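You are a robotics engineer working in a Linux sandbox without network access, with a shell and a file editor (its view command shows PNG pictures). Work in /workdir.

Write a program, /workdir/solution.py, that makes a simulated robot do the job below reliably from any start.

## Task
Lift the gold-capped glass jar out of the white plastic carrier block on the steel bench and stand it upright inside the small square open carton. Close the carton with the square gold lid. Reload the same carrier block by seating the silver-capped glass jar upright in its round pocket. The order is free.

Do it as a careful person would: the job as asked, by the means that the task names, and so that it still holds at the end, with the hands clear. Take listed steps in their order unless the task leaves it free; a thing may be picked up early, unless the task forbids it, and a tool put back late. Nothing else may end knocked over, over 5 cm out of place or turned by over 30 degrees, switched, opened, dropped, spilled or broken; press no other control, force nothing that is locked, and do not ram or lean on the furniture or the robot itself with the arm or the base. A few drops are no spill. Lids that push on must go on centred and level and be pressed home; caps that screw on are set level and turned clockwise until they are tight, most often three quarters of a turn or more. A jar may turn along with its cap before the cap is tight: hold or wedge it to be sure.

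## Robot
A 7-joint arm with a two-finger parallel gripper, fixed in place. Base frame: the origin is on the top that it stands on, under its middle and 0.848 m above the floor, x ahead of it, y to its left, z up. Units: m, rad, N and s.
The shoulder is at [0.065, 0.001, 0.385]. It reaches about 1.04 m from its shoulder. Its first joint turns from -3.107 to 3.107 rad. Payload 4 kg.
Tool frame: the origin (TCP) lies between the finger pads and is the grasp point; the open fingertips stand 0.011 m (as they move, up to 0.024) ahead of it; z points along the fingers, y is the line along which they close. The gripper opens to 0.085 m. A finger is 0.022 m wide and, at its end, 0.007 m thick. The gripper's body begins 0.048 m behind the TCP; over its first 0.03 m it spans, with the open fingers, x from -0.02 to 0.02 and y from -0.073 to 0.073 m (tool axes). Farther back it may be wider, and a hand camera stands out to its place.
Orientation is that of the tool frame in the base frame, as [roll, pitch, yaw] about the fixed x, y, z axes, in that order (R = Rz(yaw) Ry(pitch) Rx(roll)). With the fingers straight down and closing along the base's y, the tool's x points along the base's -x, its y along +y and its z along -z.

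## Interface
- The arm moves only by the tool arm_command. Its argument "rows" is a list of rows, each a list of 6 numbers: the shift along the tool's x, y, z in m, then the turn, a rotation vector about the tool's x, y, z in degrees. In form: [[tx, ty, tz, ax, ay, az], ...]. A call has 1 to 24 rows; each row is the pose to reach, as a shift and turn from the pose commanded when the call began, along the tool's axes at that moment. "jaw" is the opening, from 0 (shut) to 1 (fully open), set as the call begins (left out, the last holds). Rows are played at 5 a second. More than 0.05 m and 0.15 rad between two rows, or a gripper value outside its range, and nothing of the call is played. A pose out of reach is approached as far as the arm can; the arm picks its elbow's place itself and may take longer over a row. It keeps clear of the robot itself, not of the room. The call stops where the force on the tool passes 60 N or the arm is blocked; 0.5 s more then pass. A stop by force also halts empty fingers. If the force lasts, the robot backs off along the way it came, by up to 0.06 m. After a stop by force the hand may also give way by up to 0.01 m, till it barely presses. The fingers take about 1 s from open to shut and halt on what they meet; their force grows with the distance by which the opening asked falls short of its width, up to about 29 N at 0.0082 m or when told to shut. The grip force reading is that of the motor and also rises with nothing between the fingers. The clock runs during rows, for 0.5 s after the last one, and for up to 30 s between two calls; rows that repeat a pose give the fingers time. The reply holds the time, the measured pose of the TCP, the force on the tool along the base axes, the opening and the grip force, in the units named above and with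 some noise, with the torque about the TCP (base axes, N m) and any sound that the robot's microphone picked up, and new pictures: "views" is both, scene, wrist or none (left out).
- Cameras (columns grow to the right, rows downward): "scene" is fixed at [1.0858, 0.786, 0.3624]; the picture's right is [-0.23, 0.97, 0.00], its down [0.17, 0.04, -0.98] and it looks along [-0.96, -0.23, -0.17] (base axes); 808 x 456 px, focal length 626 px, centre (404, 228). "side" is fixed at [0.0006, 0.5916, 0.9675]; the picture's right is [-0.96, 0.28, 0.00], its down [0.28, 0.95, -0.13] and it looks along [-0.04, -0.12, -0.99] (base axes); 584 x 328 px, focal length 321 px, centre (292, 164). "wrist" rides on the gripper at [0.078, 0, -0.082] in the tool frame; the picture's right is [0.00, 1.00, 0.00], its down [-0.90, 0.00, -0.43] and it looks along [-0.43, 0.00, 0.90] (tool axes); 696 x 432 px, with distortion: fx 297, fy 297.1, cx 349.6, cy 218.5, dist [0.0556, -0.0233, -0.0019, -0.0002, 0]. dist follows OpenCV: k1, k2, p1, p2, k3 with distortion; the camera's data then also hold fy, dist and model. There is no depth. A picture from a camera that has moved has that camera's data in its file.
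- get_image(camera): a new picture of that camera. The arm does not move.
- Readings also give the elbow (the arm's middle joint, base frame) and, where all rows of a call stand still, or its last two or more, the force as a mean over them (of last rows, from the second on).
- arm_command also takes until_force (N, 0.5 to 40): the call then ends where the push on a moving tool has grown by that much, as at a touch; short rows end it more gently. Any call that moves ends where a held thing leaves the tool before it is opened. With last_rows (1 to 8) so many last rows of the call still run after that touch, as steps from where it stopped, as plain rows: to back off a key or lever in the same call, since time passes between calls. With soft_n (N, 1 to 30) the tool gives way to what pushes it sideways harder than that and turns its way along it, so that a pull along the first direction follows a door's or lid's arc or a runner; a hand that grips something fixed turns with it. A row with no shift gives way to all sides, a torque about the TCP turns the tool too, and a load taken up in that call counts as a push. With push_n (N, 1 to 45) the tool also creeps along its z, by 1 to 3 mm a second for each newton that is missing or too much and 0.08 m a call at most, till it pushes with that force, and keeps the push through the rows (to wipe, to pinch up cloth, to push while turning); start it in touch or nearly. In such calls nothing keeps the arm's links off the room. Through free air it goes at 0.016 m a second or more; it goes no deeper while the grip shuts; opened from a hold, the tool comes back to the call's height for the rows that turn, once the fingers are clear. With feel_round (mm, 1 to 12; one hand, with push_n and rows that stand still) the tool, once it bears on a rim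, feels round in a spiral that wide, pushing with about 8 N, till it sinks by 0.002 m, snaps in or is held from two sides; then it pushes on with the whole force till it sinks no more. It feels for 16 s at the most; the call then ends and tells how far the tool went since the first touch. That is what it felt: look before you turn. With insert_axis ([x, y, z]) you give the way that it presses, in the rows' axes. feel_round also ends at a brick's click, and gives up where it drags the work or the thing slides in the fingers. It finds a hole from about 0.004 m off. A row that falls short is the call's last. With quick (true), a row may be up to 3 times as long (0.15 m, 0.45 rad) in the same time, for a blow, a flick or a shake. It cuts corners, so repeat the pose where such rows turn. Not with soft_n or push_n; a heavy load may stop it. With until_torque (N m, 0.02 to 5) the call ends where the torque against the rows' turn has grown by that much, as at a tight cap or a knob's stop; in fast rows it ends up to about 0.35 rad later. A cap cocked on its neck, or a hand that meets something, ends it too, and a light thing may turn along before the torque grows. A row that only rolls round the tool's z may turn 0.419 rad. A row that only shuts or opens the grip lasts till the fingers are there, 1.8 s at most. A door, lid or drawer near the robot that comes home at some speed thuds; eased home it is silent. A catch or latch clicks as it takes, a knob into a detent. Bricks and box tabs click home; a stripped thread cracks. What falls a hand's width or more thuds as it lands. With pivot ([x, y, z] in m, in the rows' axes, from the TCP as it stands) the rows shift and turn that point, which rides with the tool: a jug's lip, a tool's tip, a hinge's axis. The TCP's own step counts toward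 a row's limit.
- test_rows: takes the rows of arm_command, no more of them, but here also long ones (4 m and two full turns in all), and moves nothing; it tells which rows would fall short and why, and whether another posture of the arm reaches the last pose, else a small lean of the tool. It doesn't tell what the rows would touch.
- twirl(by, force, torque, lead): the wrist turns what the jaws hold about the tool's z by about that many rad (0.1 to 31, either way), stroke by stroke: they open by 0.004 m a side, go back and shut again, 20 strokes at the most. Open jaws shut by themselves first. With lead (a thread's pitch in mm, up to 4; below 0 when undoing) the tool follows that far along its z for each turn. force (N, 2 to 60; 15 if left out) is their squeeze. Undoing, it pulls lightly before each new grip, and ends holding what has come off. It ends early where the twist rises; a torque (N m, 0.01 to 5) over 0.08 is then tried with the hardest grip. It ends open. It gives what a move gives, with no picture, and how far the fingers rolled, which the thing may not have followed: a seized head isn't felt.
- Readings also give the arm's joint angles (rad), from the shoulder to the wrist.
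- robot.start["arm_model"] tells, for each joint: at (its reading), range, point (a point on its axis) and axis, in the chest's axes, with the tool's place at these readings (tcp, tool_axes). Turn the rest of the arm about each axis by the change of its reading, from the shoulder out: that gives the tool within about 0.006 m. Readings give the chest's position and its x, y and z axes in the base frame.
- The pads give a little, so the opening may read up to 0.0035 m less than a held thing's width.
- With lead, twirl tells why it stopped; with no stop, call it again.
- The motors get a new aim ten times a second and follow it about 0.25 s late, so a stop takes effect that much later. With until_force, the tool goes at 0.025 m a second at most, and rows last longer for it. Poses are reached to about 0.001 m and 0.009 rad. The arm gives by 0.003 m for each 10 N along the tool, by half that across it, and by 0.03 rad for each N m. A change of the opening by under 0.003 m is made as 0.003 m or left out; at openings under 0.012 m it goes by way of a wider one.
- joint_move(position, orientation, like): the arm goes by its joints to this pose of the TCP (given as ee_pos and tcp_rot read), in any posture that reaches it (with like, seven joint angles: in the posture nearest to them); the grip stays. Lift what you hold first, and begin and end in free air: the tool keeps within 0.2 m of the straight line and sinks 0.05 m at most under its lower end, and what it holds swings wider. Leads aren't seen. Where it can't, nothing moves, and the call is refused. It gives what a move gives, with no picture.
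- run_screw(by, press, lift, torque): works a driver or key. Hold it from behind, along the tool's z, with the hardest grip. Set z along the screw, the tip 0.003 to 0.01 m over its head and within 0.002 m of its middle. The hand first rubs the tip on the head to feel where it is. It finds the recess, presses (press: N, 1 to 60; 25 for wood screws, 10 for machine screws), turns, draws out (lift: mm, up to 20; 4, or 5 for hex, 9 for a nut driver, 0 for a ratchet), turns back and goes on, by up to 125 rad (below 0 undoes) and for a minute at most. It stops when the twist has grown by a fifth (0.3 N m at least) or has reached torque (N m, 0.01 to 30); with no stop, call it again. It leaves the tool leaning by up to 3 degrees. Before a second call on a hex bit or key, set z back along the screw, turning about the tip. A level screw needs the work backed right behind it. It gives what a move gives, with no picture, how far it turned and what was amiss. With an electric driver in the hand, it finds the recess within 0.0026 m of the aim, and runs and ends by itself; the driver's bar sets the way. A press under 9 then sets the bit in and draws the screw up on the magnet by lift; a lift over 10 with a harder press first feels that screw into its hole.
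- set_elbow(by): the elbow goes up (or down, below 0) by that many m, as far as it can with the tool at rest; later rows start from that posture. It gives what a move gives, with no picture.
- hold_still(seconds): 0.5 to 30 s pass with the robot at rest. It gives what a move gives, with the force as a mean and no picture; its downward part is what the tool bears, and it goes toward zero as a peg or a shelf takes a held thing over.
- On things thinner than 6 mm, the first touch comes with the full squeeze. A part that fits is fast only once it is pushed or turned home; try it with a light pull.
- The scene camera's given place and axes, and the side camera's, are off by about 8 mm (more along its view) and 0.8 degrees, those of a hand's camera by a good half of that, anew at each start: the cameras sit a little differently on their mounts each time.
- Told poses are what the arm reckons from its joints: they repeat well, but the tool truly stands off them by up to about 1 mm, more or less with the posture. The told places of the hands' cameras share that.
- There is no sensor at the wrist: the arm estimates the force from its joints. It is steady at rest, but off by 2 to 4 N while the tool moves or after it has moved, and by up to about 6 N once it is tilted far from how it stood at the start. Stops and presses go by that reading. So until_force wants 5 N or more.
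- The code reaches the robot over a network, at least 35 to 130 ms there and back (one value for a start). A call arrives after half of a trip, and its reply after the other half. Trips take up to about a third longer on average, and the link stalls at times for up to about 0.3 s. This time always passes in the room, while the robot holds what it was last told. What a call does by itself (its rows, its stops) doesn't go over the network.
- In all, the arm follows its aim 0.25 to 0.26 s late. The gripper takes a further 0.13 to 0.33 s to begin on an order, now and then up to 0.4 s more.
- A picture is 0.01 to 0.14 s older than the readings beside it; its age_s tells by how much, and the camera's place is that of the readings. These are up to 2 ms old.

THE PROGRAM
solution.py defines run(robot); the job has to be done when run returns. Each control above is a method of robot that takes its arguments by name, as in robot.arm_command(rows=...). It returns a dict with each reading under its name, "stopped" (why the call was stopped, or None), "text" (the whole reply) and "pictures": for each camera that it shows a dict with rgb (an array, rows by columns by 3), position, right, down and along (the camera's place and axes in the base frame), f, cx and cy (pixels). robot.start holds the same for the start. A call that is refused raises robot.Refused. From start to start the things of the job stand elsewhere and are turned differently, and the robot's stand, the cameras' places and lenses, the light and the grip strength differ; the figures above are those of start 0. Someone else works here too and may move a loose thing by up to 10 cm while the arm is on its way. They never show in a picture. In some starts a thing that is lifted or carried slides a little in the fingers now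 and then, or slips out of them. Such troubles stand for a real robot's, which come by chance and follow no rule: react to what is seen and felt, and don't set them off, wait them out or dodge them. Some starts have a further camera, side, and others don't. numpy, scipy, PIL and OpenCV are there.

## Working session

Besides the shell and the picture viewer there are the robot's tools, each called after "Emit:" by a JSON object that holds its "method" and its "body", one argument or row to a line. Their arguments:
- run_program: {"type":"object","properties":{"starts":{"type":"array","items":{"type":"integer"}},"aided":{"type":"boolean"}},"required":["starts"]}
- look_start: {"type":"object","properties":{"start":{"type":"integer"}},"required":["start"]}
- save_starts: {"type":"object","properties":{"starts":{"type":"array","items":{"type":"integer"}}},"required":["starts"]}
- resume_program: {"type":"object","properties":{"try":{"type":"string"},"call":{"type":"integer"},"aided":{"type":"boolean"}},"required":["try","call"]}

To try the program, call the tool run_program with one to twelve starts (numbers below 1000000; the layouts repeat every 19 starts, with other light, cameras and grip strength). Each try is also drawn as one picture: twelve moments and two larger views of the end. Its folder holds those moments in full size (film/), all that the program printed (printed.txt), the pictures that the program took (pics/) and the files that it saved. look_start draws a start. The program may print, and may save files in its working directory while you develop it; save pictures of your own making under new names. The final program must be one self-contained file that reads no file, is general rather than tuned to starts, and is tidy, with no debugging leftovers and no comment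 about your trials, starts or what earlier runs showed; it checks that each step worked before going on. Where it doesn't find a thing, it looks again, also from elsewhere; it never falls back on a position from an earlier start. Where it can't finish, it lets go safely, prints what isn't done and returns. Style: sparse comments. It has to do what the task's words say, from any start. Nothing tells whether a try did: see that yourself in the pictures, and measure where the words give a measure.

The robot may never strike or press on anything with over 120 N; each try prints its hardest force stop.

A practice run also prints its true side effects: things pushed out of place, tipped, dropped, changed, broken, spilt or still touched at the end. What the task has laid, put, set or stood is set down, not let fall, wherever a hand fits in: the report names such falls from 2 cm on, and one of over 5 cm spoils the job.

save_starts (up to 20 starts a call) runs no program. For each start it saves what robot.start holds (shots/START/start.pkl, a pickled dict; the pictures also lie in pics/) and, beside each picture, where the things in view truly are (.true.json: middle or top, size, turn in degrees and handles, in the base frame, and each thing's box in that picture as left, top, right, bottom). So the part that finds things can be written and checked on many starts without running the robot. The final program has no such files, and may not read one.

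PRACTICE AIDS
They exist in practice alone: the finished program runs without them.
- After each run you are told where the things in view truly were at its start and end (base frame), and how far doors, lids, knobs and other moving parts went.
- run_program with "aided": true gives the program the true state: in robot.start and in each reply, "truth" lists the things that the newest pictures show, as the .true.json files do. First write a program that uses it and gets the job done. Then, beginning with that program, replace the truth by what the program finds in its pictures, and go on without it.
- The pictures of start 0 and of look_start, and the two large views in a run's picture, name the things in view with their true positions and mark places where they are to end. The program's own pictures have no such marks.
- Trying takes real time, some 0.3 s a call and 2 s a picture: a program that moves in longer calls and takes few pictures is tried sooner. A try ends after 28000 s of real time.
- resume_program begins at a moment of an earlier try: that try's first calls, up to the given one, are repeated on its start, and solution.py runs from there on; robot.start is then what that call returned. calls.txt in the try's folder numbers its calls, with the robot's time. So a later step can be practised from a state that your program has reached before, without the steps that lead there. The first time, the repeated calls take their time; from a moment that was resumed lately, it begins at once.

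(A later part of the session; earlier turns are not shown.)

```bash
cd /workdir && cat src/b_see.py
```

```text
from a_base import *  # build: drop

# ---------------------------------------------------------------- edge models

GREY, YELLOW = 0, 1
ALWAYS, FACING, AVERTED, INSIDE, BESIDE = range(5)
CREASE, CONTOUR, PLAIN = range(3)


class Shape:
    """Level outlines below the middle of a thing's top. Each has a channel, a sign
    (1: inner side brighter, -1: darker, 0: either) and a rule for when it shows.
    band holds points that are all lit alike."""

    def __init__(self, period, opening, *outlines, band=None):
        self.period, self.opening, self.band = period, opening, band
        self.points = np.vstack([o[0][0] for o in outlines])
        self.normals = np.vstack([o[0][1] for o in outlines])
        self.channel, self.sign, self.rule = (
            np.concatenate([np.full(len(o[0][0]), o[k]) for o in outlines]) for k in (1, 2, 3))
        self.size = np.hypot(*self.points[:, :2].T).max()

    def shown(self, eye):
        ray = eye - self.points
        facing = np.sum(ray * self.normals, 1) > 0
        rim = self.points[:, :2] - ray[:, :2] * (self.points[:, 2] / ray[:, 2])[:, None]
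        reach = np.abs(rim).max(1) if self.period == np.pi / 2 else np.hypot(*rim.T)
        middle = np.hypot(*((rim + self.points[:, :2]) / 2).T)
        beside = np.minimum(reach, middle) > COLLAR_R + 0.004
        return np.choose(self.rule, [True, facing, ~facing, reach < self.opening, beside])


CAP = Shape(0, 0,
            (circle(0.0276, 0, 48), GREY, 0, ALWAYS),
            (circle(0.0245, 0, 48), GREY, 0, ALWAYS),
            band=np.vstack([circle(r, 0, 48)[0] for r in (0.0254, 0.0267)]))
LID = Shape(np.pi / 2, 0,
            (rectangle(LID_W, LID_W, 0, 56), YELLOW, 1, AVERTED),
            (rectangle(LID_W, LID_W, 0, 56), GREY, 1, FACING),
            (rectangle(LID_W, LID_W, -LID_H, 56), YELLOW, 1, FACING))
RIM = ((rectangle(BOX_W, BOX_W, 0, 56), GREY, 0, ALWAYS),
       (rectangle(0.062, 0.062, 0, 56), GREY, -1, ALWAYS))
EMPTY_BOX = Shape(np.pi / 2, 0.030, *RIM,
                  (rectangle(0.062, 0.062, BOX_FLOOR - BOX_H, 32), GREY, -1, INSIDE))
BOX = Shape(np.pi / 2, 0, *RIM)
BLOCK = ((rectangle(BASE_L - 0.0015, BASE_W - 0.0015, BASE_H - COLLAR_H, 80, 0.75), GREY, 0, BESIDE),)
LOADED_CARRIER = Shape(np.pi, 0, *BLOCK,
                       (circle(COLLAR_R, 0, 24, rad(100)), GREY, 1, FACING),
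                       (circle(0.0276, JAR_SEATED - COLLAR_H, 24), GREY, 0, ALWAYS),
                       (circle(0.0245, JAR_SEATED - COLLAR_H, 24), GREY, 0, ALWAYS))
EMPTY_CARRIER = Shape(np.pi, 0.028, *BLOCK,
                      (circle(COLLAR_R, 0, 40, rad(100)), GREY, 1, ALWAYS),
                      (circle(0.0297, 0, 32, rad(100)), GREY, -1, ALWAYS),
                      (circle(0.0286, POCKET_FLOOR - COLLAR_H, 48), GREY, -1, INSIDE))


# ---------------------------------------------------------------- pictures

def sample(image, uv):
    uv = np.asarray(uv, np.float32)
    flat = uv.reshape(len(uv), -1, 2)
    out = cv2.remap(image, flat[..., 0], flat[..., 1], cv2.INTER_LINEAR)
    return out.reshape(uv.shape[:-1] + image.shape[2:])


class View:
    """A picture with its camera. mount is the hand camera's error: a turn and a shift in its own axes."""

    def __init__(self, picture, mount=None):
        self.picture = picture
        self.mount = np.zeros(6) if mount is None else mount
        u, _, vt = np.linalg.svd(np.array([picture['right'], picture['down'], picture['along']]).T)
        self.told_axes, self.told_eye = u @ vt, np.array(picture['position'])
        self.rgb = np.asarray(picture['rgb'], np.float32)
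        r, g, b = np.moveaxis(cv2.GaussianBlur(self.rgb, (0, 0), 0.7) + 12, 2, 0)
        self.grey = 120 * np.log((r + g + b) / 3 + 30)
        self.yellow = cv2.GaussianBlur(100 * np.log((r + g) / (2 * b)), (0, 0), 0.7)
        self.slopes = np.dstack([cv2.Sobel(c, cv2.CV_32F, dx, 1 - dx, scale=0.125)
                                 for c in (self.grey, self.yellow) for dx in (1, 0)])
        self.hand = None
        self.free = np.zeros(self.grey.shape, np.float32)
        self.free[3:-3, 3:-3] = 1

    @property
    def eye(self):
        return self.told_eye + self.told_axes @ self.mount[3:]

    @property
    def axes(self):
        return self.told_axes @ turn(self.mount[:3])

    def project(self, points):
        p = self.picture
        c = (points - self.eye) @ self.axes
        depth = np.maximum(c[..., 2], 1e-3)
        x, y = np.clip(c[..., 0] / depth, -1.6, 1.6), np.clip(c[..., 1] / depth, -1.2, 1.2)
        k1, k2, p1, p2, k3 = p.get('dist', np.zeros(5))
        r2 = x * x + y * y
        gain = 1 + r2 * (k1 + r2 * (k2 + r2 * k3))
        u = p['f'] * (x * gain + 2 * p1 * x * y + p2 * (r2 + 2 * x * x)) + p['cx']
        v = p.get('fy', p['f']) * (y * gain + p1 * (r2 + 2 * y * y) + 2 * p2 * x * y) + p['cy']
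        return np.where(c[..., 2:] > 0.01, np.stack([u, v], -1), -99)

    def cast(self, uv, z):
        """Where a pixel's ray meets the level z."""
        p = self.picture
        lens = np.array([[p['f'], 0, p['cx']], [0, p.get('fy', p['f']), p['cy']], [0, 0, 1]])
        x, y = cv2.undistortPoints(np.float64(uv).reshape(1, 1, 2), lens, p.get('dist', np.zeros(5)))[0, 0]
        ray = self.axes @ [x, y, 1]
        return self.eye + ray * (z - self.eye[2]) / min(ray[2], -0.02)

    def hide(self, points, margin):
        hull = cv2.convexHull(np.round(self.project(points)).astype(np.int32))
        cv2.fillConvexPoly(self.free, hull, 0)
        cv2.polylines(self.free, [hull], True, 0, 2 * margin)

    def hide_fingers(self, hand, width):
        self.hand = hand
        tip, y = fingertip(width), width / 2
        pad = [(0.011, y, tip), (0.011, y + 0.008, tip), (0.011, y, tip - 0.04), (0.012, y + 0.02, tip - 0.04)]
        link = [(0.018, y + 0.004, tip - 0.04), (0.018, y + 0.028, tip - 0.045), (0.02, 0.012, -0.075),
                (0.02, 0.07, -0.065)]
        for part in (pad, link):
            for side in (-1, 1):
                corners = np.array([(s * x, side * y, z) for x, y, z in part for s in (-1, 1)])
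                self.hide(hand.points(corners), 6 if self.mount.any() else 22)
        self.free[-14:] = 0

    def busy(self, points):
        """The share of the points that lie on edges; near 0 on the bare bench."""
        uv = self.project(points)
        free = sample(self.free, uv) > 0.99
        return np.sum(free & (np.linalg.norm(sample(self.slopes, uv)[..., :2], axis=-1) > 3), -1) / (free.sum(-1) + 1)

    def grain(self, channel, blur):
        """The direction of the edges around each pixel, as a doubled angle's cosine and sine."""
        g = self.slopes[..., 2 * channel:2 * channel + 2] @ [1, 1j]
        field = g * g / (np.abs(g) ** 2 + 2)
        return cv2.GaussianBlur(np.float32(np.dstack([field.real, field.imag])), (0, 0), blur)

    def outline(self, shape, pose):
        """The shape's points in the picture, their outward normals there, and which of them show."""
        points = pose.points(shape.points)
        uv = self.project(points)
        along = self.project(points + 1e-4 * np.cross(UP, shape.normals) @ pose.axes.T) - uv
        normal = along[:, ::-1] * [-1, 1] / (np.linalg.norm(along, axis=1)[:, None] + 1e-9)
        shown = shape.shown((self.eye - pose.p) @ pose.axes)
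        return uv, normal, shown, shown & (sample(self.free, uv) > 0.99)

    def edges(self, shape, uv, normal, offsets):
        """Edge strength and edge likeness (-1 to 1) at offsets along the normals."""
        slopes = sample(self.slopes, uv[:, None] + offsets[:, None] * normal[:, None])
        g = np.where(shape.channel[:, None, None] == GREY, slopes[..., :2], slopes[..., 2:])
        across = -np.sum(g * normal[:, None], 2)
        power = np.sum(g * g, 2)
        across = np.where(shape.sign[:, None] == 0, np.abs(across), np.maximum(across * shape.sign[:, None], 0))
        return across, np.maximum(2 * across ** 2 - power, -0.3 * power) / (power + 1.5)

    def match(self, shape, pose):
        """How well the shape fits there (up to 1), and the share of it that is in sight."""
        uv, normal, shown, seen = self.outline(shape, pose)
        if seen.sum() < 8:
            return 0.0, 0.0
        likeness = self.edges(shape, uv, normal, np.array([-0.6, 0, 0.6]))[1].max(1)
        score = float(likeness[seen].mean())
        if shape.band is not None:
            uv = self.project(pose.points(shape.band))
            grey = sample(self.grey, uv)[sample(self.free, uv) > 0.99]
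            score -= 0.02 * np.abs(grey - np.median(grey)).mean() - 0.08 if len(grey) else 0
        return score, seen.sum() / shown.sum()

    def fit(self, shape, place, start, spread, spans):
        """Moves the numbers that place() turns into a pose until the shape lies on the picture's edges."""
        x, spread = np.array(start, float), np.array(spread, float)
        for span in spans:
            uv, normal, _, seen = self.outline(shape, place(x))
            offsets = np.arange(-span, span + 0.1, 0.25)
            strength, likeness = self.edges(shape, uv, normal, offsets)
            peak = (strength >= np.roll(strength, 1, 1)) & (strength > np.roll(strength, -1, 1))
            peak[:, [0, -1]] = False
            merit = peak * np.maximum(likeness, 0) * strength ** 0.3 * np.exp(-(offsets / span) ** 2)
            best = merit.argmax(1)
            rows = np.arange(len(uv))
            weight = seen * peak[rows, best] * np.maximum(likeness[rows, best], 0)
            slope = np.array([np.sum((self.outline(shape, place(x + 0.01 * step))[0] - uv) * normal, 1) * 100
                              for step in np.diag(spread)]).T
            move = np.zeros(len(x))
            for _ in range(4):
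                w = weight / (1 + ((offsets[best] - slope @ move) / (0.3 * span)) ** 2)
                move = np.linalg.solve(slope.T * w @ slope + np.eye(len(x)),
                                       slope.T * w @ offsets[best] - (x - start) / spread)
            x += move * spread
        return x

    def settle(self, shape, place, starts, spread):
        """The best fit that can be reached from any of the starts."""
        def merit(x):
            return self.match(shape, place(x))[0]

        starts = sorted(starts, key=merit, reverse=True)[:3]
        spans = (4, 3, 2, 2) if shape.band is None else (2, 2, 1.5)
        return max((self.fit(shape, place, x, spread, spans) for x in starts), key=merit)

    def search(self, shape, z, around, radius, count):
        """The best fitting places (x, y, yaw) of an upright shape with its top at z."""
        cell = np.clip(np.linalg.norm(self.eye - at(around, z)) / 380, 0.0006, 0.002)
        n = fft.next_fast_len(int(2 * (radius + shape.size) / cell) + 4)
        line = (np.arange(n) - n // 2) * cell
        xs, ys = np.meshgrid(around[0] + line, around[1] + line, indexing='ij')
        used = np.isin(shape.rule, (ALWAYS, AVERTED, BESIDE))
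        layers = []
        for level in np.unique(shape.points[used, 2]):
            pick = used & (shape.points[:, 2] == level)
            uv = self.project(np.dstack([xs, ys, np.full_like(xs, z + level)]))
            plane = sample((self.grey, self.yellow)[shape.channel[pick][0]], uv)
            g = cv2.Sobel(plane, cv2.CV_32F, 0, 1, scale=0.125) + 1j * cv2.Sobel(plane, cv2.CV_32F, 1, 0, scale=0.125)
            field = ndimage.gaussian_filter(g * g / (np.abs(g) ** 2 + 2) * (sample(self.free, uv) > 0.99), 0.7)
            layers.append((pick, fft.fft2(field.astype(np.complex64))))
        best, yaws = np.full((n, n), -1.0), np.zeros((n, n))
        for yaw in np.arange(0, shape.period + 1e-6, 0.003 / shape.size):
            total = 0
            for pick, spectrum in layers:
                i, j = np.round(shape.points[pick] @ turn(yaw * UP).T / cell).astype(int)[:, :2].T
                normal = shape.normals[pick] @ turn(yaw * UP).T
                kernel = np.zeros((n, n), np.complex64)
                np.add.at(kernel, (i, j), (normal[:, 0] + 1j * normal[:, 1]) ** 2)
                total = total + spectrum * np.conj(fft.fft2(kernel))
            score = fft.ifft2(total).real / used.sum()
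            yaws[score > best] = yaw
            best = np.maximum(best, score)
        peaks = (best == ndimage.maximum_filter(best, int(0.008 / cell))) & (best > 0.1)
        peaks &= np.hypot(xs - around[0], ys - around[1]) < radius
        order = np.argsort(-best[peaks])[:count]
        return np.c_[xs[peaks], ys[peaks], yaws[peaks]][order]

    def find(self, shape, z, around, radius, count=6):
        """Sightings of an upright shape, the best first."""
        found = []
        for x, y, yaw in self.search(shape, z, around, radius, count):
            top = np.array([x, y, z])
            ray = top - self.eye
            basis = np.c_[np.eye(3)[:, :2], ray]

            def place(v):
                return standing(top + basis @ v[:3], v[3])

            steps = np.arange(-2, 3) * 0.0018 if shape.band is None else np.arange(-4, 5) * 0.0012
            starts = [(dx, dy, 0, yaw) for dx in steps for dy in steps]
            v = self.settle(shape, place, starts, [0.005, 0.005, 0.002 / np.linalg.norm(ray), 0.1])
            found.append(Sighting(self, shape, z, place(v)))
        return sorted(found, key=lambda s: -s.score * min(1, s.share / 0.8))


class Sighting:
    """An upright shape as one view shows it; it follows later corrections of the camera's mount."""

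    def __init__(self, view, shape, z, pose):
        self.view, self.shape, self.z = view, shape, z
        self.score, self.share = view.match(shape, pose)
        self.local = (pose.p - view.eye) @ view.axes
        self.heading = pose.axes[:, 0] @ view.axes

    @property
    def top(self):
        ray = self.view.axes @ self.local
        return self.view.eye + ray * (self.z - self.view.eye[2]) / ray[2]

    @property
    def height(self):
        """The top's height as told by its size in the picture."""
        return (self.view.eye + self.view.axes @ self.local)[2]

    @property
    def yaw(self):
        x, y, _ = self.view.axes @ self.heading
        return np.arctan2(y, x)

    def tint(self, inner, outer):
        """Median yellowness of a ring around the top's middle."""
        points = np.vstack([circle(r, 0, 24)[0] for r in np.linspace(inner, outer, 4)])
        uv = self.view.project(self.top + points)
        values = sample(self.view.yellow, uv)[sample(self.view.free, uv) > 0.99]
        return float(np.median(values)) if len(values) else 0.0


def calibrate(mount, groups):
    """Sets the mount so that the sightings within each group, of one thing at one place, agree."""
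    groups = [g for g in groups if g]

    def errors(x):
        axes, out = turn(x[:3]), [x[:3] / 0.008, x[3:6] / 0.004]
        for k, group in enumerate(groups):
            for s in group:
                local = ((at(x[6 + 2 * k:], s.z) - s.view.told_eye) @ s.view.told_axes - x[3:6]) @ axes
                reach = np.linalg.norm(s.local)
                ray = s.local / reach
                out.append(np.cross(local, ray) / (0.0005 + 0.0015 * reach))
                out.append([(local @ ray - reach) / (0.0007 + 0.06 * reach ** 2)])
        return np.concatenate(out)

    start = np.concatenate([mount] + [g[-1].top[:2] for g in groups])
    mount[:] = least_squares(errors, start, loss='soft_l1', f_scale=1.5, x_scale=0.001).x[:6]


# ---------------------------------------------------------------- things in any pose

class Solid:
    """Short lines on a convex body, in groups of (points, directions, one face, other face, kind).
    A crease shows with either face, a contour with just one; plain lines run over even parts of the top."""

    def __init__(self, channel, hull, *groups):
        self.channel, self.hull = channel, hull
        *parts, kind = map(np.vstack, zip(*[np.broadcast_arrays(*g[:4], [g[4]]) for g in groups]))
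        self.parts, self.kind = np.float32(parts), kind[:, 0]
        self.middle = (parts[0].max(0) + parts[0].min(0)) / 2
        self.width, self.height = np.ptp(hull, axis=0)[1:]

    def lines(self, view, poses, plain):
        """Where the lines lie in the picture, their directions there, and how much of each shows."""
        pick = (self.kind == PLAIN) == plain
        points, directions, one, other = self.parts[:, pick]
        ray = np.float32((view.eye - poses.p)[:, None] @ poses.axes) - points
        one, other = np.sum(ray * one, 2) > 0, np.sum(ray * other, 2) > 0
        uv = view.project(poses.points(points))
        along = (view.project(poses.points(points + 0.001 * directions)) - uv) @ [1, 1j] + 1e-9
        shown = (one ^ other) | (one & (self.kind[pick] != CONTOUR))
        return uv, along / np.abs(along), shown * sample(view.free, uv) * np.abs(along)

    def match(self, views, poses, blur=0.7):
        """How well each of the poses fits the views, up to 1."""
        total, weight = np.zeros(len(poses.p)), np.full(len(poses.p), 5.0)
        for view in views:
            grain = view.grain(self.channel, blur)
            for part in (slice(k, k + 500) for k in range(0, len(total), 500)):
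                uv, along, shown = self.lines(view, poses[part], False)
                total[part] -= np.sum(shown * np.real(sample(grain, uv) @ [1, -1j] * along ** 2), 1)
                weight[part] += shown.sum(1)
        return total / weight

    def roughness(self, views, pose):
        total = weight = 2.0
        for view in views:
            uv, along, shown = self.lines(view, pose[None], True)
            slope = np.abs(np.real(sample(view.slopes, uv)[..., :2] @ [1, -1j] * along))
            total, weight = total + np.sum(shown * np.minimum(slope, 6)), weight + shown.sum()
        return total / weight

    def anneal(self, views, middles, turns, steps, blocks):
        """Shakes the best poses by ever smaller steps; none may sink into the bench or the blocks."""
        rng = np.random.default_rng(0)
        for step in steps:
            poses = Pose(middles, turns.as_matrix()) @ Pose(-self.middle)
            sunk = excess(-0.002, poses.p[:, 2] + (poses.axes[:, 2] @ self.hull.T).min(1))
            merit = self.match(views, poses, 0.5 + 500 * step) - 40 * (sunk + excess(0.005, distance(middles, blocks)))
            best = np.argsort(-merit)[:int(4 + 1.2e7 * step ** 2)]
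            pick = np.resize(best, 1200)
            shake = step * rng.normal(size=(len(pick), 6)) * (np.arange(len(pick)) >= len(best))[:, None]
            middles, turns = middles[pick] + 0.5 * shake[:, :3], Rotation.from_rotvec(30 * shake[:, 3:]) * turns[pick]
        return merit[best[0]], poses[best[0]]

    def locate(self, views, middles, blocks):
        """Score and pose of the best fit from these places, with the plainer end as its top."""
        steps = 0.004 * 0.75 ** np.arange(10)
        score, pose = self.anneal(views, middles, Rotation.random(len(middles), random_state=0), steps, blocks)
        middles = pose.points(self.middle + np.outer(np.linspace(-0.02, 0.02, 200), UP))
        flipped = self.anneal(views, middles, Rotation.from_matrix([pose.axes * [1, -1, -1]] * 200), steps[2:], blocks)
        note('  locate', [(round(s, 2), round(self.roughness(views, q), 1), q.p.round(3).tolist(), round(np.degrees(q.lean))) for s, q in ((score, pose), flipped)])  # dev
        return max((score, pose), flipped, key=lambda fit: fit[0] - 0.1 * self.roughness(views, fit[1]))


def jar_solid(n=24):
    """The glass hardly shows, so the lines are those of the cap."""
    rim, out = circle(JAR_R, 0, n)
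    along = np.cross(UP, out)
    half, edge = np.tan(np.pi / n) * along, JAR_R * unit(np.arange(16) * np.pi / 8)
    return Solid(GREY, np.vstack([edge, edge - JAR_H * UP]),
                 (0.0276 * out, along, out, UP, CREASE), (0.0245 * out, along, UP, UP, CREASE),
                 (rim - 0.004 * UP, along, out, out, CREASE),
                 (rim - CAP_H * UP, along, out, -UP, CREASE), (0.025 * out - CAP_H * UP, along, -UP, -UP, CREASE),
                 *[(rim - z * UP, UP, out + half, out - half, CONTOUR) for z in (0.004, 0.0105, 0.017)],
                 (0.0276 * out - 0.002 * UP, along, out, out, PLAIN), (0.018 * out, along, UP, UP, PLAIN))


def lid_solid():
    rim, out = rectangle(LID_W, LID_W, 0, 28)
    along = np.cross(UP, out)
    corners, edge = (out + along)[::7] * LID_W / 2, rectangle(LID_W, LID_W, 0, 20, 1)[0]
    return Solid(YELLOW, np.vstack([edge, edge - LID_H * UP]),
                 (rim, along, out, UP, CONTOUR), (rim - LID_H * UP, along, out, -UP, CONTOUR),
                 *[(corners - z * UP, UP, out[::7], along[::7], CONTOUR) for z in (0.005, 0.011)],
                 *[(rim * k, out, UP, UP, PLAIN) for k in (0.84, 0.92)])
```

```bash
cd /workdir && cat src/d_bench.py
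```

```text
from c_arm import *  # build: drop

# ---------------------------------------------------------------- what stands where


class Thing:
    """pose is that of the middle of its top; while it is not found, that is where to look first.
    home is where it was first seen, seat the thing that it sits in or on."""

    def __init__(self, name, shape, z, solid=None):
        self.name, self.shape, self.solid = name, shape, solid
        self.pose, self.home, self.seat = Pose(z * UP), None, None
        self.found = self.checked = False
        self.sightings, self.tries, self.searches = [], 0, 0
        self.turns = stack([standing(0 * UP, a) for a in np.arange(0, 6.28, shape.period or rad(10))])

    @property
    def top(self):
        return self.pose.p

    @property
    def z(self):
        return self.pose.p[2]

    @property
    def yaw(self):
        return np.arctan2(self.pose.axes[1, 0], self.pose.axes[0, 0])

    @property
    def upright(self):
        return self.pose.lean < 0.01


def in_a_row(sighting):
    """Whether a box has a twin right beside it, as the cells of a tray have."""
    twins = sighting.view.find(BOX, sighting.z, sighting.top, 0.075, 5)
    offsets = [np.sort(np.abs((s.top - sighting.top) @ turn(sighting.yaw * UP))) for s in twins if s.score > 0.5]
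    return any(across < 0.006 and along > 0.05 for _, across, along in offsets)


def credible(sighting, share):
    shape, reach = sighting.shape, np.linalg.norm(sighting.local)
    return (sighting.score > {CAP: 0.62, LID: 0.8}.get(shape, 0.62) and sighting.share > share
            and abs(sighting.height - sighting.z) < 0.005 + 0.1 * reach ** 2
            and (shape is not LID or sighting.tint(0.005, 0.03) > sighting.tint(0.07, 0.09) + 15)
            and (shape not in (BOX, EMPTY_BOX) or not in_a_row(sighting)))


def crossing(sightings):
    """The point nearest to the sightings' rays, and how far it lies from them."""
    rays = [s.view.axes @ s.local / np.linalg.norm(s.local) for s in sightings]
    across = [np.eye(3) - np.outer(r, r) for r in rays]
    point = np.linalg.lstsq(np.vstack(across), np.concatenate([a @ s.view.eye for a, s in zip(across, sightings)]),
                            rcond=None)[0]
    return point, max(np.linalg.norm(a @ (point - s.view.eye)) for a, s in zip(across, sightings))


def ring(inner, outer):
    return np.vstack([circle(r, 0, 60)[0] for r in np.linspace(inner, outer, 11)])


def rank(views, shape, z):
    """Groups of sightings in several wide views that may be one lone thing of that shape, the likeliest first."""
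    found = [v.find(shape, z, v.cast((v.picture['cx'], 0.8 * v.picture['cy']), z), 0.42, 16 if shape is CAP else 8)
             for v in views]
    found = [[s for s in f if s.score > 0.5 and s.share > 0.5 and apart(s.top, SHOULDER) < 1.05] for f in found]
    around, ranked = ring(shape.size + 0.008, shape.size + 0.028), []
    for seed in sum(found, []):
        group = [max(near, key=lambda s: s.score) for f in found
                 if (near := [s for s in f if apart(s.top, seed.top) < 0.015])]
        if any(set(group) & set(other) for _, other in ranked):
            continue
        point, miss = crossing(group) if len(group) > 1 else (at(seed.top, z + 0.02), 0)
        merit = np.mean([s.score - 0.6 * s.view.busy(at(s.top, 0.6 * z) + around) for s in group])
        ranked.append((merit - 8 * abs(point[2] - z) - 20 * miss, group))
    ranked.sort(key=lambda r: -r[0])
    note('rank', z, [(round(m, 2), len(g), g[-1].top[:2].round(3).tolist()) for m, g in ranked[:3]])  # dev
    return [group for merit, group in ranked[:3] if merit > max(0.4, ranked[0][0] - 0.15)]


def novelties(before, after, around):
    """Places where the later views show edges that the earlier ones did not, the nearest first."""
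    line = np.linspace(-0.4, 0.4, 201)
    grid = at(around, 0.03) + np.stack(np.meshgrid(line, line, [0], indexing='ij'), -1)[:, :, 0]
    total, weight = 0, 0.5
    for old, new in zip(before, after):
        was, now = (np.minimum(np.linalg.norm(v.slopes, axis=2), 6) for v in (old, new))
        free = sample(new.free, new.project(grid)) * sample(old.free, old.project(grid))
        fresh = sample(now, new.project(grid)) - sample(ndimage.maximum_filter(was, 5), old.project(grid))
        total, weight = total + free * excess(fresh, 0.5), weight + free
    change = ndimage.gaussian_filter(total / weight, 6)
    peaks = grid[(change == ndimage.maximum_filter(change, 21)) & (change > 0.08)]
    return sorted(peaks, key=lambda p: apart(p, around))


def lid_bearing(pictures):
    """The direction in which the fixed cameras show the gold lid, if they do."""
    found = []
    for picture in pictures.values():
        view = View(picture)
        mask = (view.yellow > np.median(view.yellow) + 20).astype(np.uint8)
        _, _, stats, middles = cv2.connectedComponentsWithStats(mask)
        for k in np.argsort(-stats[:, 4])[1:10]:
            spot = view.cast(middles[k], LID_H / 2)
            if stats[k, 4] > 60 and 0.25 < apart(spot, SHOULDER) < 1.1:
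                found += [s for s in view.find(LID, LID_H, spot, 0.06, 2) if s.score > 0.6 and s.share > 0.8]
    return radial(max(found, key=lambda s: s.score).top) if found else None


class Bench:
    """Keeps track of the things, and moves the hand among them."""

    def __init__(self, robot):
        self.arm = Arm(robot)
        self.carrier = Thing('carrier block', LOADED_CARRIER, COLLAR_H)
        self.carton = Thing('carton', EMPTY_BOX, BOX_H)
        self.lid = Thing('lid', LID, LID_H, lid_solid())
        self.gold = Thing('gold-capped jar', CAP, JAR_SEATED, jar_solid())
        self.silver = Thing('silver-capped jar', CAP, JAR_H, jar_solid())
        self.things = (self.lid, self.carton, self.carrier, self.gold, self.silver)
        self.gold.seat, self.gold.checked = self.carrier, True
        self.groups, self.first, self.wide, self.view, self.held = [], [], [], None, None
        self.rng = np.random.default_rng(0)
        self.bearing = lid_bearing(robot.start['pictures'])
        if self.bearing is None:
            self.bearing = radial(self.arm.hand.p)

    def put(self, thing, pose, seat=None, found=True):
        thing.pose, thing.seat, thing.found, thing.checked, thing.sightings = pose, seat, found, False, []
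        seats = (self.gold.seat, self.silver.seat)
        self.carton.shape = BOX if self.carton in seats else EMPTY_BOX
        self.carrier.shape = LOADED_CARRIER if self.carrier in seats else EMPTY_CARRIER

    def lose(self, thing, why):
        self.put(thing, thing.pose, found=False)
        return Setback(f'the {thing.name} {why}')

    def seated(self, thing, target):
        z = JAR_SEATED if target is self.carrier else LID_SEATED if thing is self.lid else JAR_H + BOX_FLOOR
        return standing(at(target.top, z), target.yaw)

    def homes(self):
        return [t.home for t in self.things if t.home is not None]

    def blocks(self, *without):
        out = [MAST, PLATE]
        for t in self.things:
            if not t.found or t in without or (self.held and t is self.held.thing):
                continue
            x, y, z = t.top
            if not t.upright:
                hull = t.pose.points(t.solid.hull)
                out.append((*hull.mean(0)[:2], 0, 0, 0, apart(hull, hull.mean(0)).max(), hull[:, 2].max()))
            elif t is self.carrier:
                out += [(x, y, t.yaw, BASE_L / 2, BASE_W / 2, 0, BASE_H + 0.003), (x, y, 0, 0, 0, COLLAR_R, z)]
            elif t.shape is CAP:
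                out.append((x, y, 0, 0, 0, JAR_R, z))
            else:
                half = (LID_W if t is self.lid else BOX_W) / 2
                out.append((x, y, t.yaw, half, half, 0, z))
        return out

    def spheres(self):
        hand = hand_spheres(self.arm.width)
        return np.vstack([hand, self.held.spheres()]) if self.held else hand

    def effort(self, hands, width, *without):
        """How awkward these poses are: reach, room for the hand, and a wrist that strays from the things' area."""
        spheres = hand_spheres(width)
        gap = clearance(hands, spheres, self.blocks(*without))
        swing = np.arccos(np.clip(np.sum(hands.ahead * unit(radial(hands.p)), -1), -1, 1))
        tilt = np.pi - hands.lean
        cost = (np.maximum(strain(hands), strain(hands.raised(0.05))) + 0.5 * swing ** 2 + 0.3 * tilt
                + 100 * excess(0.02, gap) + 60 * excess(outside(wrist(hands), [SHOULDER] + self.homes()), 0.15))
        return np.where((gap < 0.002) | (lowest(hands, spheres) < 0.001) | (tilt > rad(71)), np.inf, cost)

    def travel(self, goal):
        """Goes to the goal by the lowest way that is clear: up, across and down."""
        arm, spheres, blocks = self.arm, self.spheres(), self.blocks()
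        here = arm.pose
        near = apart(here.p, goal.p) < 0.14 and np.abs(here.axes - goal.axes).max() < 0.2
        if near:
            way, ends = stack([here] + here.towards(goal, 0.005)), stack([here, goal])
            margin = min(0.012, clearance(ends, spheres, blocks).min() - 0.002)
            floor = min(0.04, lowest(ends, spheres).min() - 0.002)
        else:
            route = arm.route(arm.posture(goal))
            way, margin, floor = stack([arm.chain(q)[1] for q in route[:-1]] + [goal]), 0.025, 0.065
        lifts = np.mgrid[0:0.2:0.01, 0:0.2:0.01].reshape(2, -1).T
        ways = way.raised(np.linspace(*lifts.T, len(way.p)).T)
        faults = (excess(margin, clearance(ways, spheres, blocks)) + excess(floor, lowest(ways, spheres))
                  + 0.001 * np.isinf(strain(ways)))
        k = np.argmin(lifts.sum(1) + 100 * faults.sum(1))
        note('travel', near, lifts[k], round(faults[k].sum(), 3))  # dev
        if lifts[k, 0]:
            arm.move(here.raised(lifts[k, 0]))
        if not near:
            arm.follow(route, ways[k])
        elif lifts[k, 1]:
            arm.move(ways[k][-1])
        arm.move(goal, 0.012, rest=1)

    def look(self):
        self.view = self.arm.look()
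        if self.held:
            self.held.check(self.view)
        return self.view

    def vantage(self, thing, near, lift):
        """A clear pose, turned like near and close to it, from which the hand's camera sees the thing."""
        back, side, up = np.mgrid[-0.04:0.241:0.02, -0.12:0.121:0.04, lift:lift + 0.221:0.02].reshape(3, -1)
        shifts = np.outer(-back, near.ahead) + np.outer(side, near.axes[:, 1]) + np.outer(up, UP)
        hands = near.shifted(shifts)
        points = thing.pose.points(np.vstack([thing.shape.points[::3], circle(0.75 * thing.shape.size + 0.012, 0, 12)[0]]))
        as_now = self.view.hand.points((points - hands.p[:, None]) @ near.axes)
        hidden = 1 - sample(self.view.free, self.view.project(as_now)).mean(1)
        spheres = self.spheres()
        gap = np.minimum(clearance(hands, spheres, self.blocks()), lowest(hands, spheres) - 0.04)
        cost = (np.linalg.norm(shifts * [1, 1, 2 if self.held else 1], axis=1) + np.abs(side) + 1.5 * hidden
                + 100 * excess(0.011, gap) + 0.02 * strain(hands))
        if np.isinf(cost.min()):
            raise Setback(f'the {thing.name} is out of reach')
        return hands[cost.argmin()]

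    def overhead(self, spot, reach, swing, tilt=rad(15)):
        """A pose, turned about as asked, whose camera is that far from the spot and looks at it."""
        swings, tilts = rad(np.mgrid[-60:61:7.5, 15:66:5].reshape(2, -1))
        hands = Pose(spot, [frame(radial(spot) + s, t) for s, t in zip(swings, tilts)])
        hands = hands @ Pose([0.24 * reach - 0.078, 0, 0.083 - 0.97 * reach])
        cost = self.effort(hands, JAW) + 2 * (np.abs(swings - swing) + np.abs(tilts - tilt))
        if np.isinf(cost.min()):
            raise Setback('a place to look at is out of reach')
        return hands[cost.argmin()]

    def sighting(self, thing, radius, share):
        """The upright thing in the newest picture, within that radius of where it was."""
        found = self.view.find(thing.shape, thing.z, thing.top, radius, 2 if radius < 0.02 else 8)
        note('spot', thing.name, radius, [(s.top[:2].round(4).tolist(), round(s.score, 2), round(s.share, 2), round((s.height - s.z) * 1e3, 1)) for s in found[:2]])  # dev
        others = [t.top for t in self.things if t is not thing and t.shape is thing.shape and t.found]
        return next((s for s in found if credible(s, share) and all(apart(s.top, p) > 0.03 for p in others)), None)

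    def spot(self, thing, radius=0.012, share=0.6):
        """Updates the thing from the newest picture; gives how far it has moved, infinity if it isn't seen."""
        seen = self.sighting(thing, radius, share)
        if not seen:
            return np.inf
        moved = apart(seen.top, thing.top)
        if thing.shape.period:
            moved += abs(wrap(seen.yaw - thing.yaw, thing.shape.period)) * thing.shape.size
        if moved > 0.007:
            thing.sightings = []
            for other in self.things:
                if (other.checked and other.seat is thing) or (thing.checked and thing.seat is other):
                    other.pose, other.sightings = other.pose.shifted(seen.top - thing.top), []
        self.record(thing, [seen])
        return moved

    def record(self, thing, sightings):
        if not thing.sightings:
            self.groups.append(thing.sightings)
        thing.sightings += sightings
        if not self.held:
            calibrate(self.arm.mount, self.groups[-10:])
        thing.pose = standing(sightings[-1].top, sightings[-1].yaw if thing.shape.period else thing.yaw)

    def observe(self, thing, near, lift=0.0):
        """Finds the upright thing again from close by; gives how far it has moved."""
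        for higher, back, radii in ((0, 0, (0.012, 0.13)), (0.14, 0.04, (0.012, 0.15))):
            self.travel(self.vantage(thing, near.shifted(-back * near.ahead), lift + higher))
            self.look()
            for radius in radii:
                if np.isfinite(moved := self.spot(thing, radius)):
                    return moved
        raise self.lose(thing, 'is not where it was')

    def survey(self, bearing):
        """Three wide views of the bench in that direction, from well above everything."""
        self.arm.rise(0.47)
        self.arm.pass_mast(bearing)
        self.wide = []
        for reach, side, swing in ((0.48, 0.12, -10), (0.55, -0.07, 20), (0.65, 0.08, -5)):
            place = at(SHOULDER, 0.47) + reach * unit(bearing) + side * unit(bearing + np.pi / 2)
            self.arm.swing(self.arm.posture(Pose(place, frame(bearing + rad(swing), rad(28)))))
            self.wide.append(self.look())

    def discover(self, things):
        """Finds these things standing upright anywhere on the bench."""
        bearing = self.bearing
        for offset in (0, 20, -20, 65, -65):
            things = [t for t in things if not t.found]
            if not things:
                break
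            self.survey(bearing + rad(offset))
            guesses = {thing: rank(self.wide, thing.shape, thing.z) for thing in things}
            if not self.first and any(guesses.values()):
                self.first, self.bearing = self.wide, bearing + rad(offset)
            for thing in filter(guesses.get, things):
                thing.sightings, thing.found = [], True
                self.record(thing, guesses[thing][0])
            for k, thing in enumerate(filter(guesses.get, things)):
                thing.found = False
                self.verify(thing, guesses[thing], rad(35) * (-1) ** k)
            note('mount', self.arm.mount * 1e3, [(t.name, t.top, np.degrees(t.yaw).round()) for t in self.things])  # dev
        if self.carrier.found and self.gold.home is None:
            self.gold.pose, self.gold.home, self.gold.found = self.seated(self.gold, self.carrier), self.carrier.top, True

    def verify(self, thing, groups, swing):
        """Looks closely at the places where the thing may stand until it is seen at one."""
        for group in groups:
            thing.pose = standing(group[-1].top, group[-1].yaw)
            for side in (swing, -swing):
                self.travel(self.overhead(thing.top, 0.26, side))
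                self.look()
                if any(np.isfinite(self.spot(thing, radius)) for radius in (0.012, 0.13)):
                    thing.found, thing.home = True, thing.top if thing.home is None else thing.home
                    return
            thing.sightings.clear()
            thing.sightings = []

    def examine(self, thing, spot):
        """Looks around the spot for a jar or the lid, in whatever pose it has come to rest."""
        self.arm.rise(0.2)
        views = []
        for swing, tilt in ((-45, 45), (45, 45), (0, 15)):
            self.travel(self.overhead(at(spot, 0.05), 0.26, rad(swing), rad(tilt)))
            views.append(self.look())
        middles = at(spot, 0.07) + self.rng.uniform(-1, 1, (120000, 3)) * [0.04, 0.04, 0.065]
        gap = np.minimum(middles[:, 2], distance(middles, self.blocks()))
        solid = [] if thing is self.lid else self.blocks(self.carton)
        score, pose = thing.solid.locate(views, middles[np.abs(gap - 0.015) < 0.03][:40000], solid)
        note('examine', thing.name, spot, round(score, 2), pose.p, np.degrees(pose.lean).round())  # dev
        if score < (0.7 if thing is self.lid else 0.47):
            return False
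        self.put(thing, pose)
        for target in (self.carton, self.carrier):
            if target.found and apart(target.top, pose.p) < 0.12:
                self.spot(target, 0.04)
        if pose.lean < rad(7):
            z = thing.solid.height if pose.p[2] < thing.solid.height + 0.004 else pose.p[2]
            self.put(thing, standing(at(pose.p, z), thing.yaw))
            for target in (self.carton, self.carrier):
                seat = self.seated(thing, target)
                if apart(seat.p, pose.p) < 0.007 and abs(seat.p[2] - pose.p[2]) < 0.004:
                    self.put(thing, seat, target)
        return True

    def seek(self, thing):
        """Finds a jar or the lid again: near its last place, or where the bench looks changed."""
        tried = [thing.top]
        if self.examine(thing, thing.top):
            return
        self.survey(self.bearing)
        known = [t.top for t in self.things if t.found]
        spots = [p for p in novelties(self.first, self.wide, thing.top) if apart(p, SHOULDER) < 1.05]
        spots.sort(key=lambda p: any(apart(p, q) < 0.04 for q in known))
        note('novel', np.array(spots))  # dev
        for spot in spots[:5] + [thing.home, self.carton.top, self.carrier.top]:
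            if apart(np.array(tried), spot).min() > 0.03:
                tried.append(spot)
                if self.examine(thing, spot):
                    return

    def find_all(self):
        missing = [t for t in self.things if not t.found and t.searches < 2]
        for thing in missing:
            thing.searches += 1
        self.discover([t for t in missing if not t.seat and (t.home is None or not t.solid)])
        for thing in missing:
            if not thing.found and thing.solid and thing.home is not None:
                self.seek(thing)
            if thing.found:
                thing.searches = 0
```

```bash
cd /workdir && cat src/e_job.py
```

```text
from d_bench import *  # build: drop

# ---------------------------------------------------------------- the job


class Grip:
    """A hold on a thing: the hand's pose in the thing's frame, and the thing's width between the pads."""

    def __init__(self, thing, pose, width):
        self.thing, self.pose, self.width = thing, pose, width

    def hands(self, pose):
        """The poses of the hand for the thing in that pose, whichever way round it is taken."""
        return pose @ self.thing.turns @ self.pose

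    def nearest(self, pose, hand):
        hands = self.hands(pose)
        return hands[np.sum(hands.axes * hand.axes, (1, 2)).argmax()]

    def load(self, hand):
        return hand @ self.pose.inverse()

    def spheres(self):
        corners = self.pose.inverse().points(self.thing.solid.hull)
        return np.c_[corners, np.zeros(len(corners))]

    def check(self, view):
        """Follows the thing if it has slid or turned in the fingers."""
        shape, load, across = self.thing.shape, self.load(view.hand), view.hand.axes[:, 1]

        def place(v):
            return Pose(load.p + v[0] * view.hand.ahead + v[1] * across + v[2] * UP, turn(v[3] * across) @ load.axes)

        spread = [0.003, 0.001, 0.003, 0.05]
        best = view.settle(shape, place, [np.zeros(4)], spread)
        score = view.match(shape, place(best))[0]
        if score < 0.8 or np.linalg.norm(best[:3]) > 0.001:
            starts = [(x, 0, z, a) for x in np.arange(-4, 5) * 0.002 for z in np.arange(-7, 4) * 0.002
                      for a in rad(np.arange(-24, 25, 8))]
            other = view.settle(shape, place, starts, spread)
            if view.match(shape, place(other))[0] > score + 0.03:
                best, score = other, view.match(shape, place(other))[0]
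        note('held', self.thing.name, round(score, 2), best[:3] * 1e3, np.degrees(best[3]).round(1))  # dev
        if score < 0.55:
            raise Setback(f'the {self.thing.name} no longer sits right in the fingers')
        if np.linalg.norm(best[:3]) > 0.001 or abs(best[3]) > rad(3):
            self.pose = place(best).inverse() @ view.hand
        view.hide(self.load(view.hand).points(self.thing.solid.hull), 5)


def grasp(top, az, tilt, width, depth):
    """The pose at which the pads' lowest corners reach that deep down an upright thing's sides."""
    axes = frame(az, tilt)
    behind = 0.011 * np.cos(2 * tilt) * (1 - 0.5 * np.sin(2 * tilt))
    return Pose(top - behind * unit(az) - depth * UP - fingertip(width) * axes[:, 2] + 0.011 * axes[:, 0], axes)


def body_grips(thing):
    """Grips from all sides with their costs: deep or shallow across the thing, and on a jar also by its ends."""
    width, height = thing.solid.width, thing.solid.height
    kinds = [(0, width, height / 2, 0.012, 0), (0.5, width, min(height / 2, CAP_H / 2), 0.003, 0)]
    if thing.shape is CAP:
        kinds.append((1, height, height / 2, 0.012, np.pi / 2))
    for cost, across, depth, beyond, roll in kinds:
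        for tilt in rad(np.arange(-180, 180, 15)):
            anchor = Pose(-depth * UP, turn([roll, 0, 0]) @ frame(0, tilt))
            yield cost, Grip(thing, anchor @ Pose((beyond - fingertip(across)) * UP), across)


def cheapest(cost, poses):
    index = np.unravel_index(np.argmin(cost), cost.shape)
    return cost[index], poses[index]


class Job(Bench):
    def __init__(self, robot):
        super().__init__(robot)
        self.steps = ((self.gold, self.carton), (self.silver, self.carrier), (self.lid, self.carton))
        self.misses, self.turned = [], 0.0

    def taking(self, grip):
        """Cost and pose for that grip on the thing where it is; places where the fingers were stopped cost more."""
        hands = grip.hands(grip.thing.pose)
        cost = self.effort(hands, JAW, grip.thing)
        for miss in self.misses:
            cost += 4 * (apart(hands.p, miss.p) < 0.03) * (np.abs(hands.axes[..., 1] @ miss.axes[:, 1]) > 0.9)
        return cheapest(cost, hands)

    def giving(self, grip, target):
        hands = grip.hands(self.seated(grip.thing, target))
        inside = [t for t in self.things if t.seat is target]
        return cheapest(self.effort(hands, JAW, grip.thing, target, *inside), hands)

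    def top_grips(self, thing):
        # The gold jar is held high, since the fingers do not fit into the carton.
        width, depth = thing.solid.width, {self.gold: 0.012, self.lid: 0.013, self.silver: 0.016}[thing]
        return [Grip(thing, grasp(0 * UP, 0, tilt, width, depth), width) for tilt in rad(np.arange(0, 61, 5))]

    def stands(self, thing):
        self.look()
        return self.spot(thing, share=0.3) < 0.004

    def close(self, grip):
        """Shuts the fingers; the card lid bears only a light squeeze."""
        if grip.thing is self.lid:
            self.arm.jaw(grip.width + 0.003)
            self.arm.jaw(grip.width - 0.0007)
            return True
        self.arm.jaw(grip.width - 0.006)
        return self.arm.width > grip.width - 0.0045

    def let_go(self):
        self.held = None
        self.arm.jaw(self.arm.width + 0.012)
        self.arm.move(self.arm.pose.raised(0.03), 0.012)
        self.arm.jaw(JAW)

    def pick(self, grip, hand):
        """Lifts an upright thing; false if it has moved meanwhile or the fingers did not get round it."""
        arm, thing = self.arm, grip.thing
        if self.observe(thing, hand, 0.06) > 0.01:
            return False
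        self.travel(grip.nearest(thing.pose, hand).raised(0.027))
        if not self.stands(thing):
            return False
        hand = grip.nearest(thing.pose, hand)
        arm.move(hand.raised(0.019))
        if arm.feel(hand, 8) > 0.003:
            self.misses.append(hand)
        elif self.stands(thing) and self.close(grip) and self.stands(thing):
            grip.pose = thing.pose.inverse() @ arm.hand
            self.held, deep = grip, thing.seat is self.carrier
            self.put(thing, thing.pose)
            grip.check(self.view)
            arm.move(arm.pose.raised(0.04 if deep else 0.02), 0.01)
            return True
        self.let_go()
        return False

    def has_left(self, target):
        """Whether a new look, past the held thing, shows that the target has been moved."""
        score, share = self.look().match(target.shape, target.pose)
        note('above', round(score, 2), round(share, 2))  # dev
        if share > 0.3:
            return score < 0.4
        seen = self.sighting(target, 0.13, 0.45)
        return bool(seen) and apart(seen.top, target.top) > 0.02

    def place(self, target):
        """Lowers the held thing into its seat, and lets go once it is home."""
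        arm, grip = self.arm, self.held
        thing = grip.thing
        depth = target.z + thing.solid.height - self.seated(thing, target).p[2]
        for _ in range(4):
            cost, hand = self.giving(grip, target)
            if np.isinf(cost):
                raise Setback(f'the {target.name} is out of reach')
            if self.observe(target, hand.raised(depth), 0.014) > 0.01:
                continue
            seat = self.seated(thing, target)
            self.travel(grip.nearest(seat, hand).raised(depth + 0.012))
            if self.has_left(target):
                continue
            goal = grip.nearest(seat, hand)
            short = excess(BOX_H + 0.0015, lowest(goal, hand_spheres(arm.width))) if thing is self.gold else -0.001
            arm.move(goal.raised(depth + 0.004), 0.01, rest=1)
            left = arm.feel(goal.raised(short), 9)
            if target is self.carrier and 0.004 < left < depth - 0.005:
                arm.wiggle()
            gone = self.has_left(target)
            load = grip.load(arm.hand)
            note('in', round(left, 4), load.p - seat.p, np.degrees(load.lean).round(1))  # dev
            if not gone and load.p[2] < seat.p[2] + short + 0.005 and load.lean < rad(7):
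                self.put(thing, seat, target)
                target.sightings = []
                return self.let_go()
            arm.move(arm.pose.raised(goal.p[2] + depth + 0.014 - arm.pose.p[2]), 0.01)
        raise Setback(f'the {thing.name} did not go home')

    def rests(self, thing):
        """Poses, with their costs, in which the thing can be set down on the bare bench: upright or on its side."""
        line = np.arange(-0.3, 0.3, 0.03)
        spots = at(np.mean(self.homes(), 0), 0) + np.array([(x, y, 0) for x in line for y in line])
        spots = spots[outside(spots, self.homes()) < 0.03]
        cost = (10 * np.median([v.busy(spots[:, None] + ring(0.01, 0.07)) for v in self.wide], 0)
                + 60 * excess(0.085, distance(spots, self.blocks(thing))) + 2 * apart(spots, thing.top))
        sides = [turn([0, a, 0]) for a in rad([0, 90, -90])]
        options = [(cost[k] + 3 * (side[2, 2] < 0.5),
                    standing(spots[k], yaw) @ Pose(-(thing.solid.hull @ side[2]).min() * UP, side))
                   for k in np.argsort(cost)[:12] for side in sides for yaw in rad(np.arange(0, 360, 15))]
        return np.array([o[0] for o in options]), stack([o[1] for o in options])

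    def resting(self, grip, rests):
        cost, poses = rests
        return cheapest(cost + self.effort(poses @ grip.pose, JAW, grip.thing), poses)

    def set_down(self):
        """Sets the held thing down on a free spot, upright if the hand can turn that far."""
        grip = self.held
        cost, rest = self.resting(grip, self.rests(grip.thing))
        note('rest', round(cost, 2), rest.p, np.degrees(rest.lean).round())  # dev
        if np.isinf(cost):
            return self.lower()
        self.travel((rest @ grip.pose).raised(0.025))
        self.arm.feel((rest @ grip.pose).raised(-0.002), 8)
        self.put(grip.thing, rest, found=False)
        self.let_go()

    def lower(self):
        """Lowers the held thing right where it is until something bears it, and lets go."""
        arm, grip = self.arm, self.held
        arm.feel(arm.pose.raised(-lowest(arm.pose, self.spheres())), 8)
        self.put(grip.thing, grip.load(arm.hand), found=False)
        self.let_go()

    def right(self, thing):
        """Takes a thing that lies, leans or stands badly, and sets it down better."""
        arm, rests, options = self.arm, self.rests(thing), []
        for extra, grip in body_grips(thing):
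            cost, hand = self.taking(grip)
            cost += extra + 0.5 * self.effort(hand @ Pose(-0.065 * UP), JAW, thing)
            if np.isfinite(cost):
                options.append((cost + self.resting(grip, rests)[0], grip, hand))
        cost, grip, hand = min(options, key=lambda o: o[0], default=(np.inf, None, None))
        if np.isinf(cost):
            return self.drag(thing)
        note('right', thing.name, round(cost, 2), hand.p, hand.axes[:, 2], hand.axes[:, 1], grip.pose.p, grip.width)  # dev
        self.travel(hand @ Pose(-0.065 * UP))
        score = thing.solid.match([self.look()], thing.pose[None], 1.5)[0]
        note('  there', round(score, 2))  # dev
        if score < 0.2:
            raise self.lose(thing, 'is not where it was')
        if arm.feel(hand, 8) > 0.005:
            self.misses.append(hand)
        elif self.close(grip):
            self.held = grip
            self.put(thing, thing.pose)
            arm.move(arm.pose.raised(0.03), 0.01)
            return self.set_down()
        arm.jaw(JAW)
        arm.move(hand @ Pose(-0.065 * UP), 0.012)
        raise self.lose(thing, 'could not be gripped')

    def press(self, spots, force, *things):
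        """Sets the shut fingertips down on the handiest of these spots on the things; gives the height of the touch."""
        hands = stack([grasp(spot, radial(spot) + swing, tilt, 0, 0) for spot in spots
                       for swing in rad(np.arange(-60, 61, 15)) for tilt in rad(np.arange(0, 61, 5))])
        cost, hand = cheapest(self.effort(hands, 0, *things), hands)
        if np.isinf(cost):
            raise Setback(f'the {things[0].name} is out of reach')
        self.arm.jaw(0)
        self.travel(hand.raised(0.015))
        self.arm.feel(hand.raised(-0.006), force)
        note('pressed', lowest(self.arm.hand, hand_spheres(0)).round(4), self.arm.reply['force'])  # dev
        return lowest(self.arm.hand, hand_spheres(0))

    def drag(self, thing):
        """Slides a thing that the fingers cannot get round towards free bench nearer to the robot."""
        middle = thing.pose.points(thing.solid.middle[None])[0]
        ways = circle(0.06, 0, 24)[0]
        paths = at(middle, 0) + np.multiply.outer([0.3, 0.6, 1], ways)
        cost = (excess(0.11, distance(paths, self.blocks(thing))).sum(0) + excess(outside(paths[-1], self.homes()), 0)
                + 2 * excess(apart(paths[-1], SHOULDER), 0.75))
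        way = ways[cost.argmin()]
        note('drag', way)  # dev
        top = at(middle, middle[2] + thing.solid.height / 2)
        self.press([top - back * unit(radial(top)) for back in (0, 0.02)], 6, thing)
        self.arm.move(self.arm.pose.shifted(way), 0.006)
        self.put(thing, thing.pose.shifted(way), found=False)
        self.arm.move(self.arm.pose.raised(0.04))

    def turn_carton(self):
        """Turns the carton a little between the open fingers, so that the lid can be brought square to it."""
        arm, carton = self.arm, self.carton
        if self.observe(carton, self.overhead(carton.top, 0.2, 0)) > 0.01:
            return
        before = carton.yaw
        askew = wrap(before - radial(carton.top), np.pi / 2)
        sense, by = -np.sign(askew), min(abs(askew), rad(20) - self.turned)
        # The open fingers pass the carton 15 degrees off square, and touch it at 24.
        headings = radial(carton.top) + askew + sense * np.array([rad(15), rad(24) + by, rad(12) + by])
        ways = [stack([grasp(carton.top, az, tilt, JAW, 0.014) for az in headings]) for tilt in rad(np.arange(0, 61, 5))]
        cost, hands = cheapest(self.effort(stack(ways), JAW, carton, self.gold).max(1), stack(ways))
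        if np.isinf(cost) or by < rad(4):
            raise Setback('the carton is out of reach')
        self.travel(hands[0].raised(0.03))
        if self.stands(carton) and arm.feel(hands[0], 8) < 0.004:
            arm.move(hands[1], 0.008, rest=1)
            arm.move(hands[2], 0.008)
        arm.move(arm.pose.raised(0.04), 0.012)
        self.observe(carton, arm.pose)
        self.turned += abs(wrap(carton.yaw - before, np.pi / 2))
        note('turned', np.degrees([askew, self.turned]).round(), carton.top)  # dev

    def confirm(self, thing, target):
        """Makes sure that the thing is home, and presses the lid down."""
        view = self.overhead(thing.top, 0.2, rad(15) * (thing.tries % 3 - 1))
        self.observe(thing, view)
        if thing is self.lid:
            touch = self.press([thing.top], 10, thing, target, self.gold)
            self.arm.move(self.arm.pose.raised(0.04))
            self.arm.jaw(JAW)
            self.observe(thing, self.arm.pose, 0.03)
            home = abs(touch - thing.z + 0.002) < 0.006
        else:
            if np.isinf(self.spot(target, share=0.5)):
                self.observe(target, view)
            home = apart(thing.top, target.top) < 0.008
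        note('confirm', thing.name, home, round(thing.sightings[-1].height - thing.z, 4))  # dev
        if not home or abs(thing.sightings[-1].height - thing.z) > 0.005:
            raise self.lose(thing, 'is not home')
        thing.checked = True

    def advance(self, thing, target):
        """Does the next thing that brings this step on."""
        self.arm.jaw(JAW)
        if thing.seat is target:
            return self.confirm(thing, target)
        if not thing.upright:
            return self.right(thing)
        options = [(self.giving(grip, target)[0], *self.taking(grip), grip) for grip in self.top_grips(thing)]
        if np.isinf(min(o[0] for o in options)):
            if thing is not self.lid:
                raise Setback(f'the {target.name} is out of reach')
            return self.turn_carton()
        give, take, hand, grip = min(options, key=lambda o: o[0] + o[1])
        note('plan', thing.name, round(take, 2), round(give, 2), hand.axes[:, 2])  # dev
        if give + take > min(o[0] for o in options) + 5:
            return self.drag(thing) if thing is self.lid else self.right(thing)
        if self.pick(grip, hand):
            self.place(target)

    def undone(self):
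        return [(thing, target) for thing, target in self.steps if not (thing.seat is target and thing.checked)]

    def next_step(self):
        gold_in = self.steps[0] not in self.undone()
        pocket_free = not self.gold.found or apart(self.gold.top, self.carrier.top) > 0.05
        for thing, target in self.undone():
            ready = {self.gold: True, self.silver: pocket_free, self.lid: gold_in}[thing]
            if ready and thing.found and target.found and thing.tries < 16:
                thing.tries += 1
                return thing, target
        return None

    def work(self):
        while True:
            if self.held:
                self.set_down()
            self.find_all()
            step = self.next_step()
            if step:
                self.advance(*step)
            elif all(t.found or t.searches >= 2 for t in self.things):
                return

    def recover(self, trouble):
        if isinstance(trouble, Slipped) and self.held:
            self.put(self.held.thing, self.held.load(self.arm.hand), found=False)
            self.held = None
            self.arm.jaw(JAW)
        self.arm.rise(self.arm.pose.p[2] + 0.03)

    def finish(self):
        if self.held:
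            self.lower()
        self.arm.rise(0.25)


def run(robot):
    job, trouble = Job(robot), None
    for action in [job.work] * 14 + [job.finish] * 2:
        try:
            if trouble:
                job.recover(trouble)
            trouble = None
            action()
        except Setback as setback:
            note('SETBACK', setback)  # dev
            trouble = setback
    for thing, target in job.undone():
        print(f'Not done: the {thing.name} is not confirmed in its place at the {target.name}.')
```

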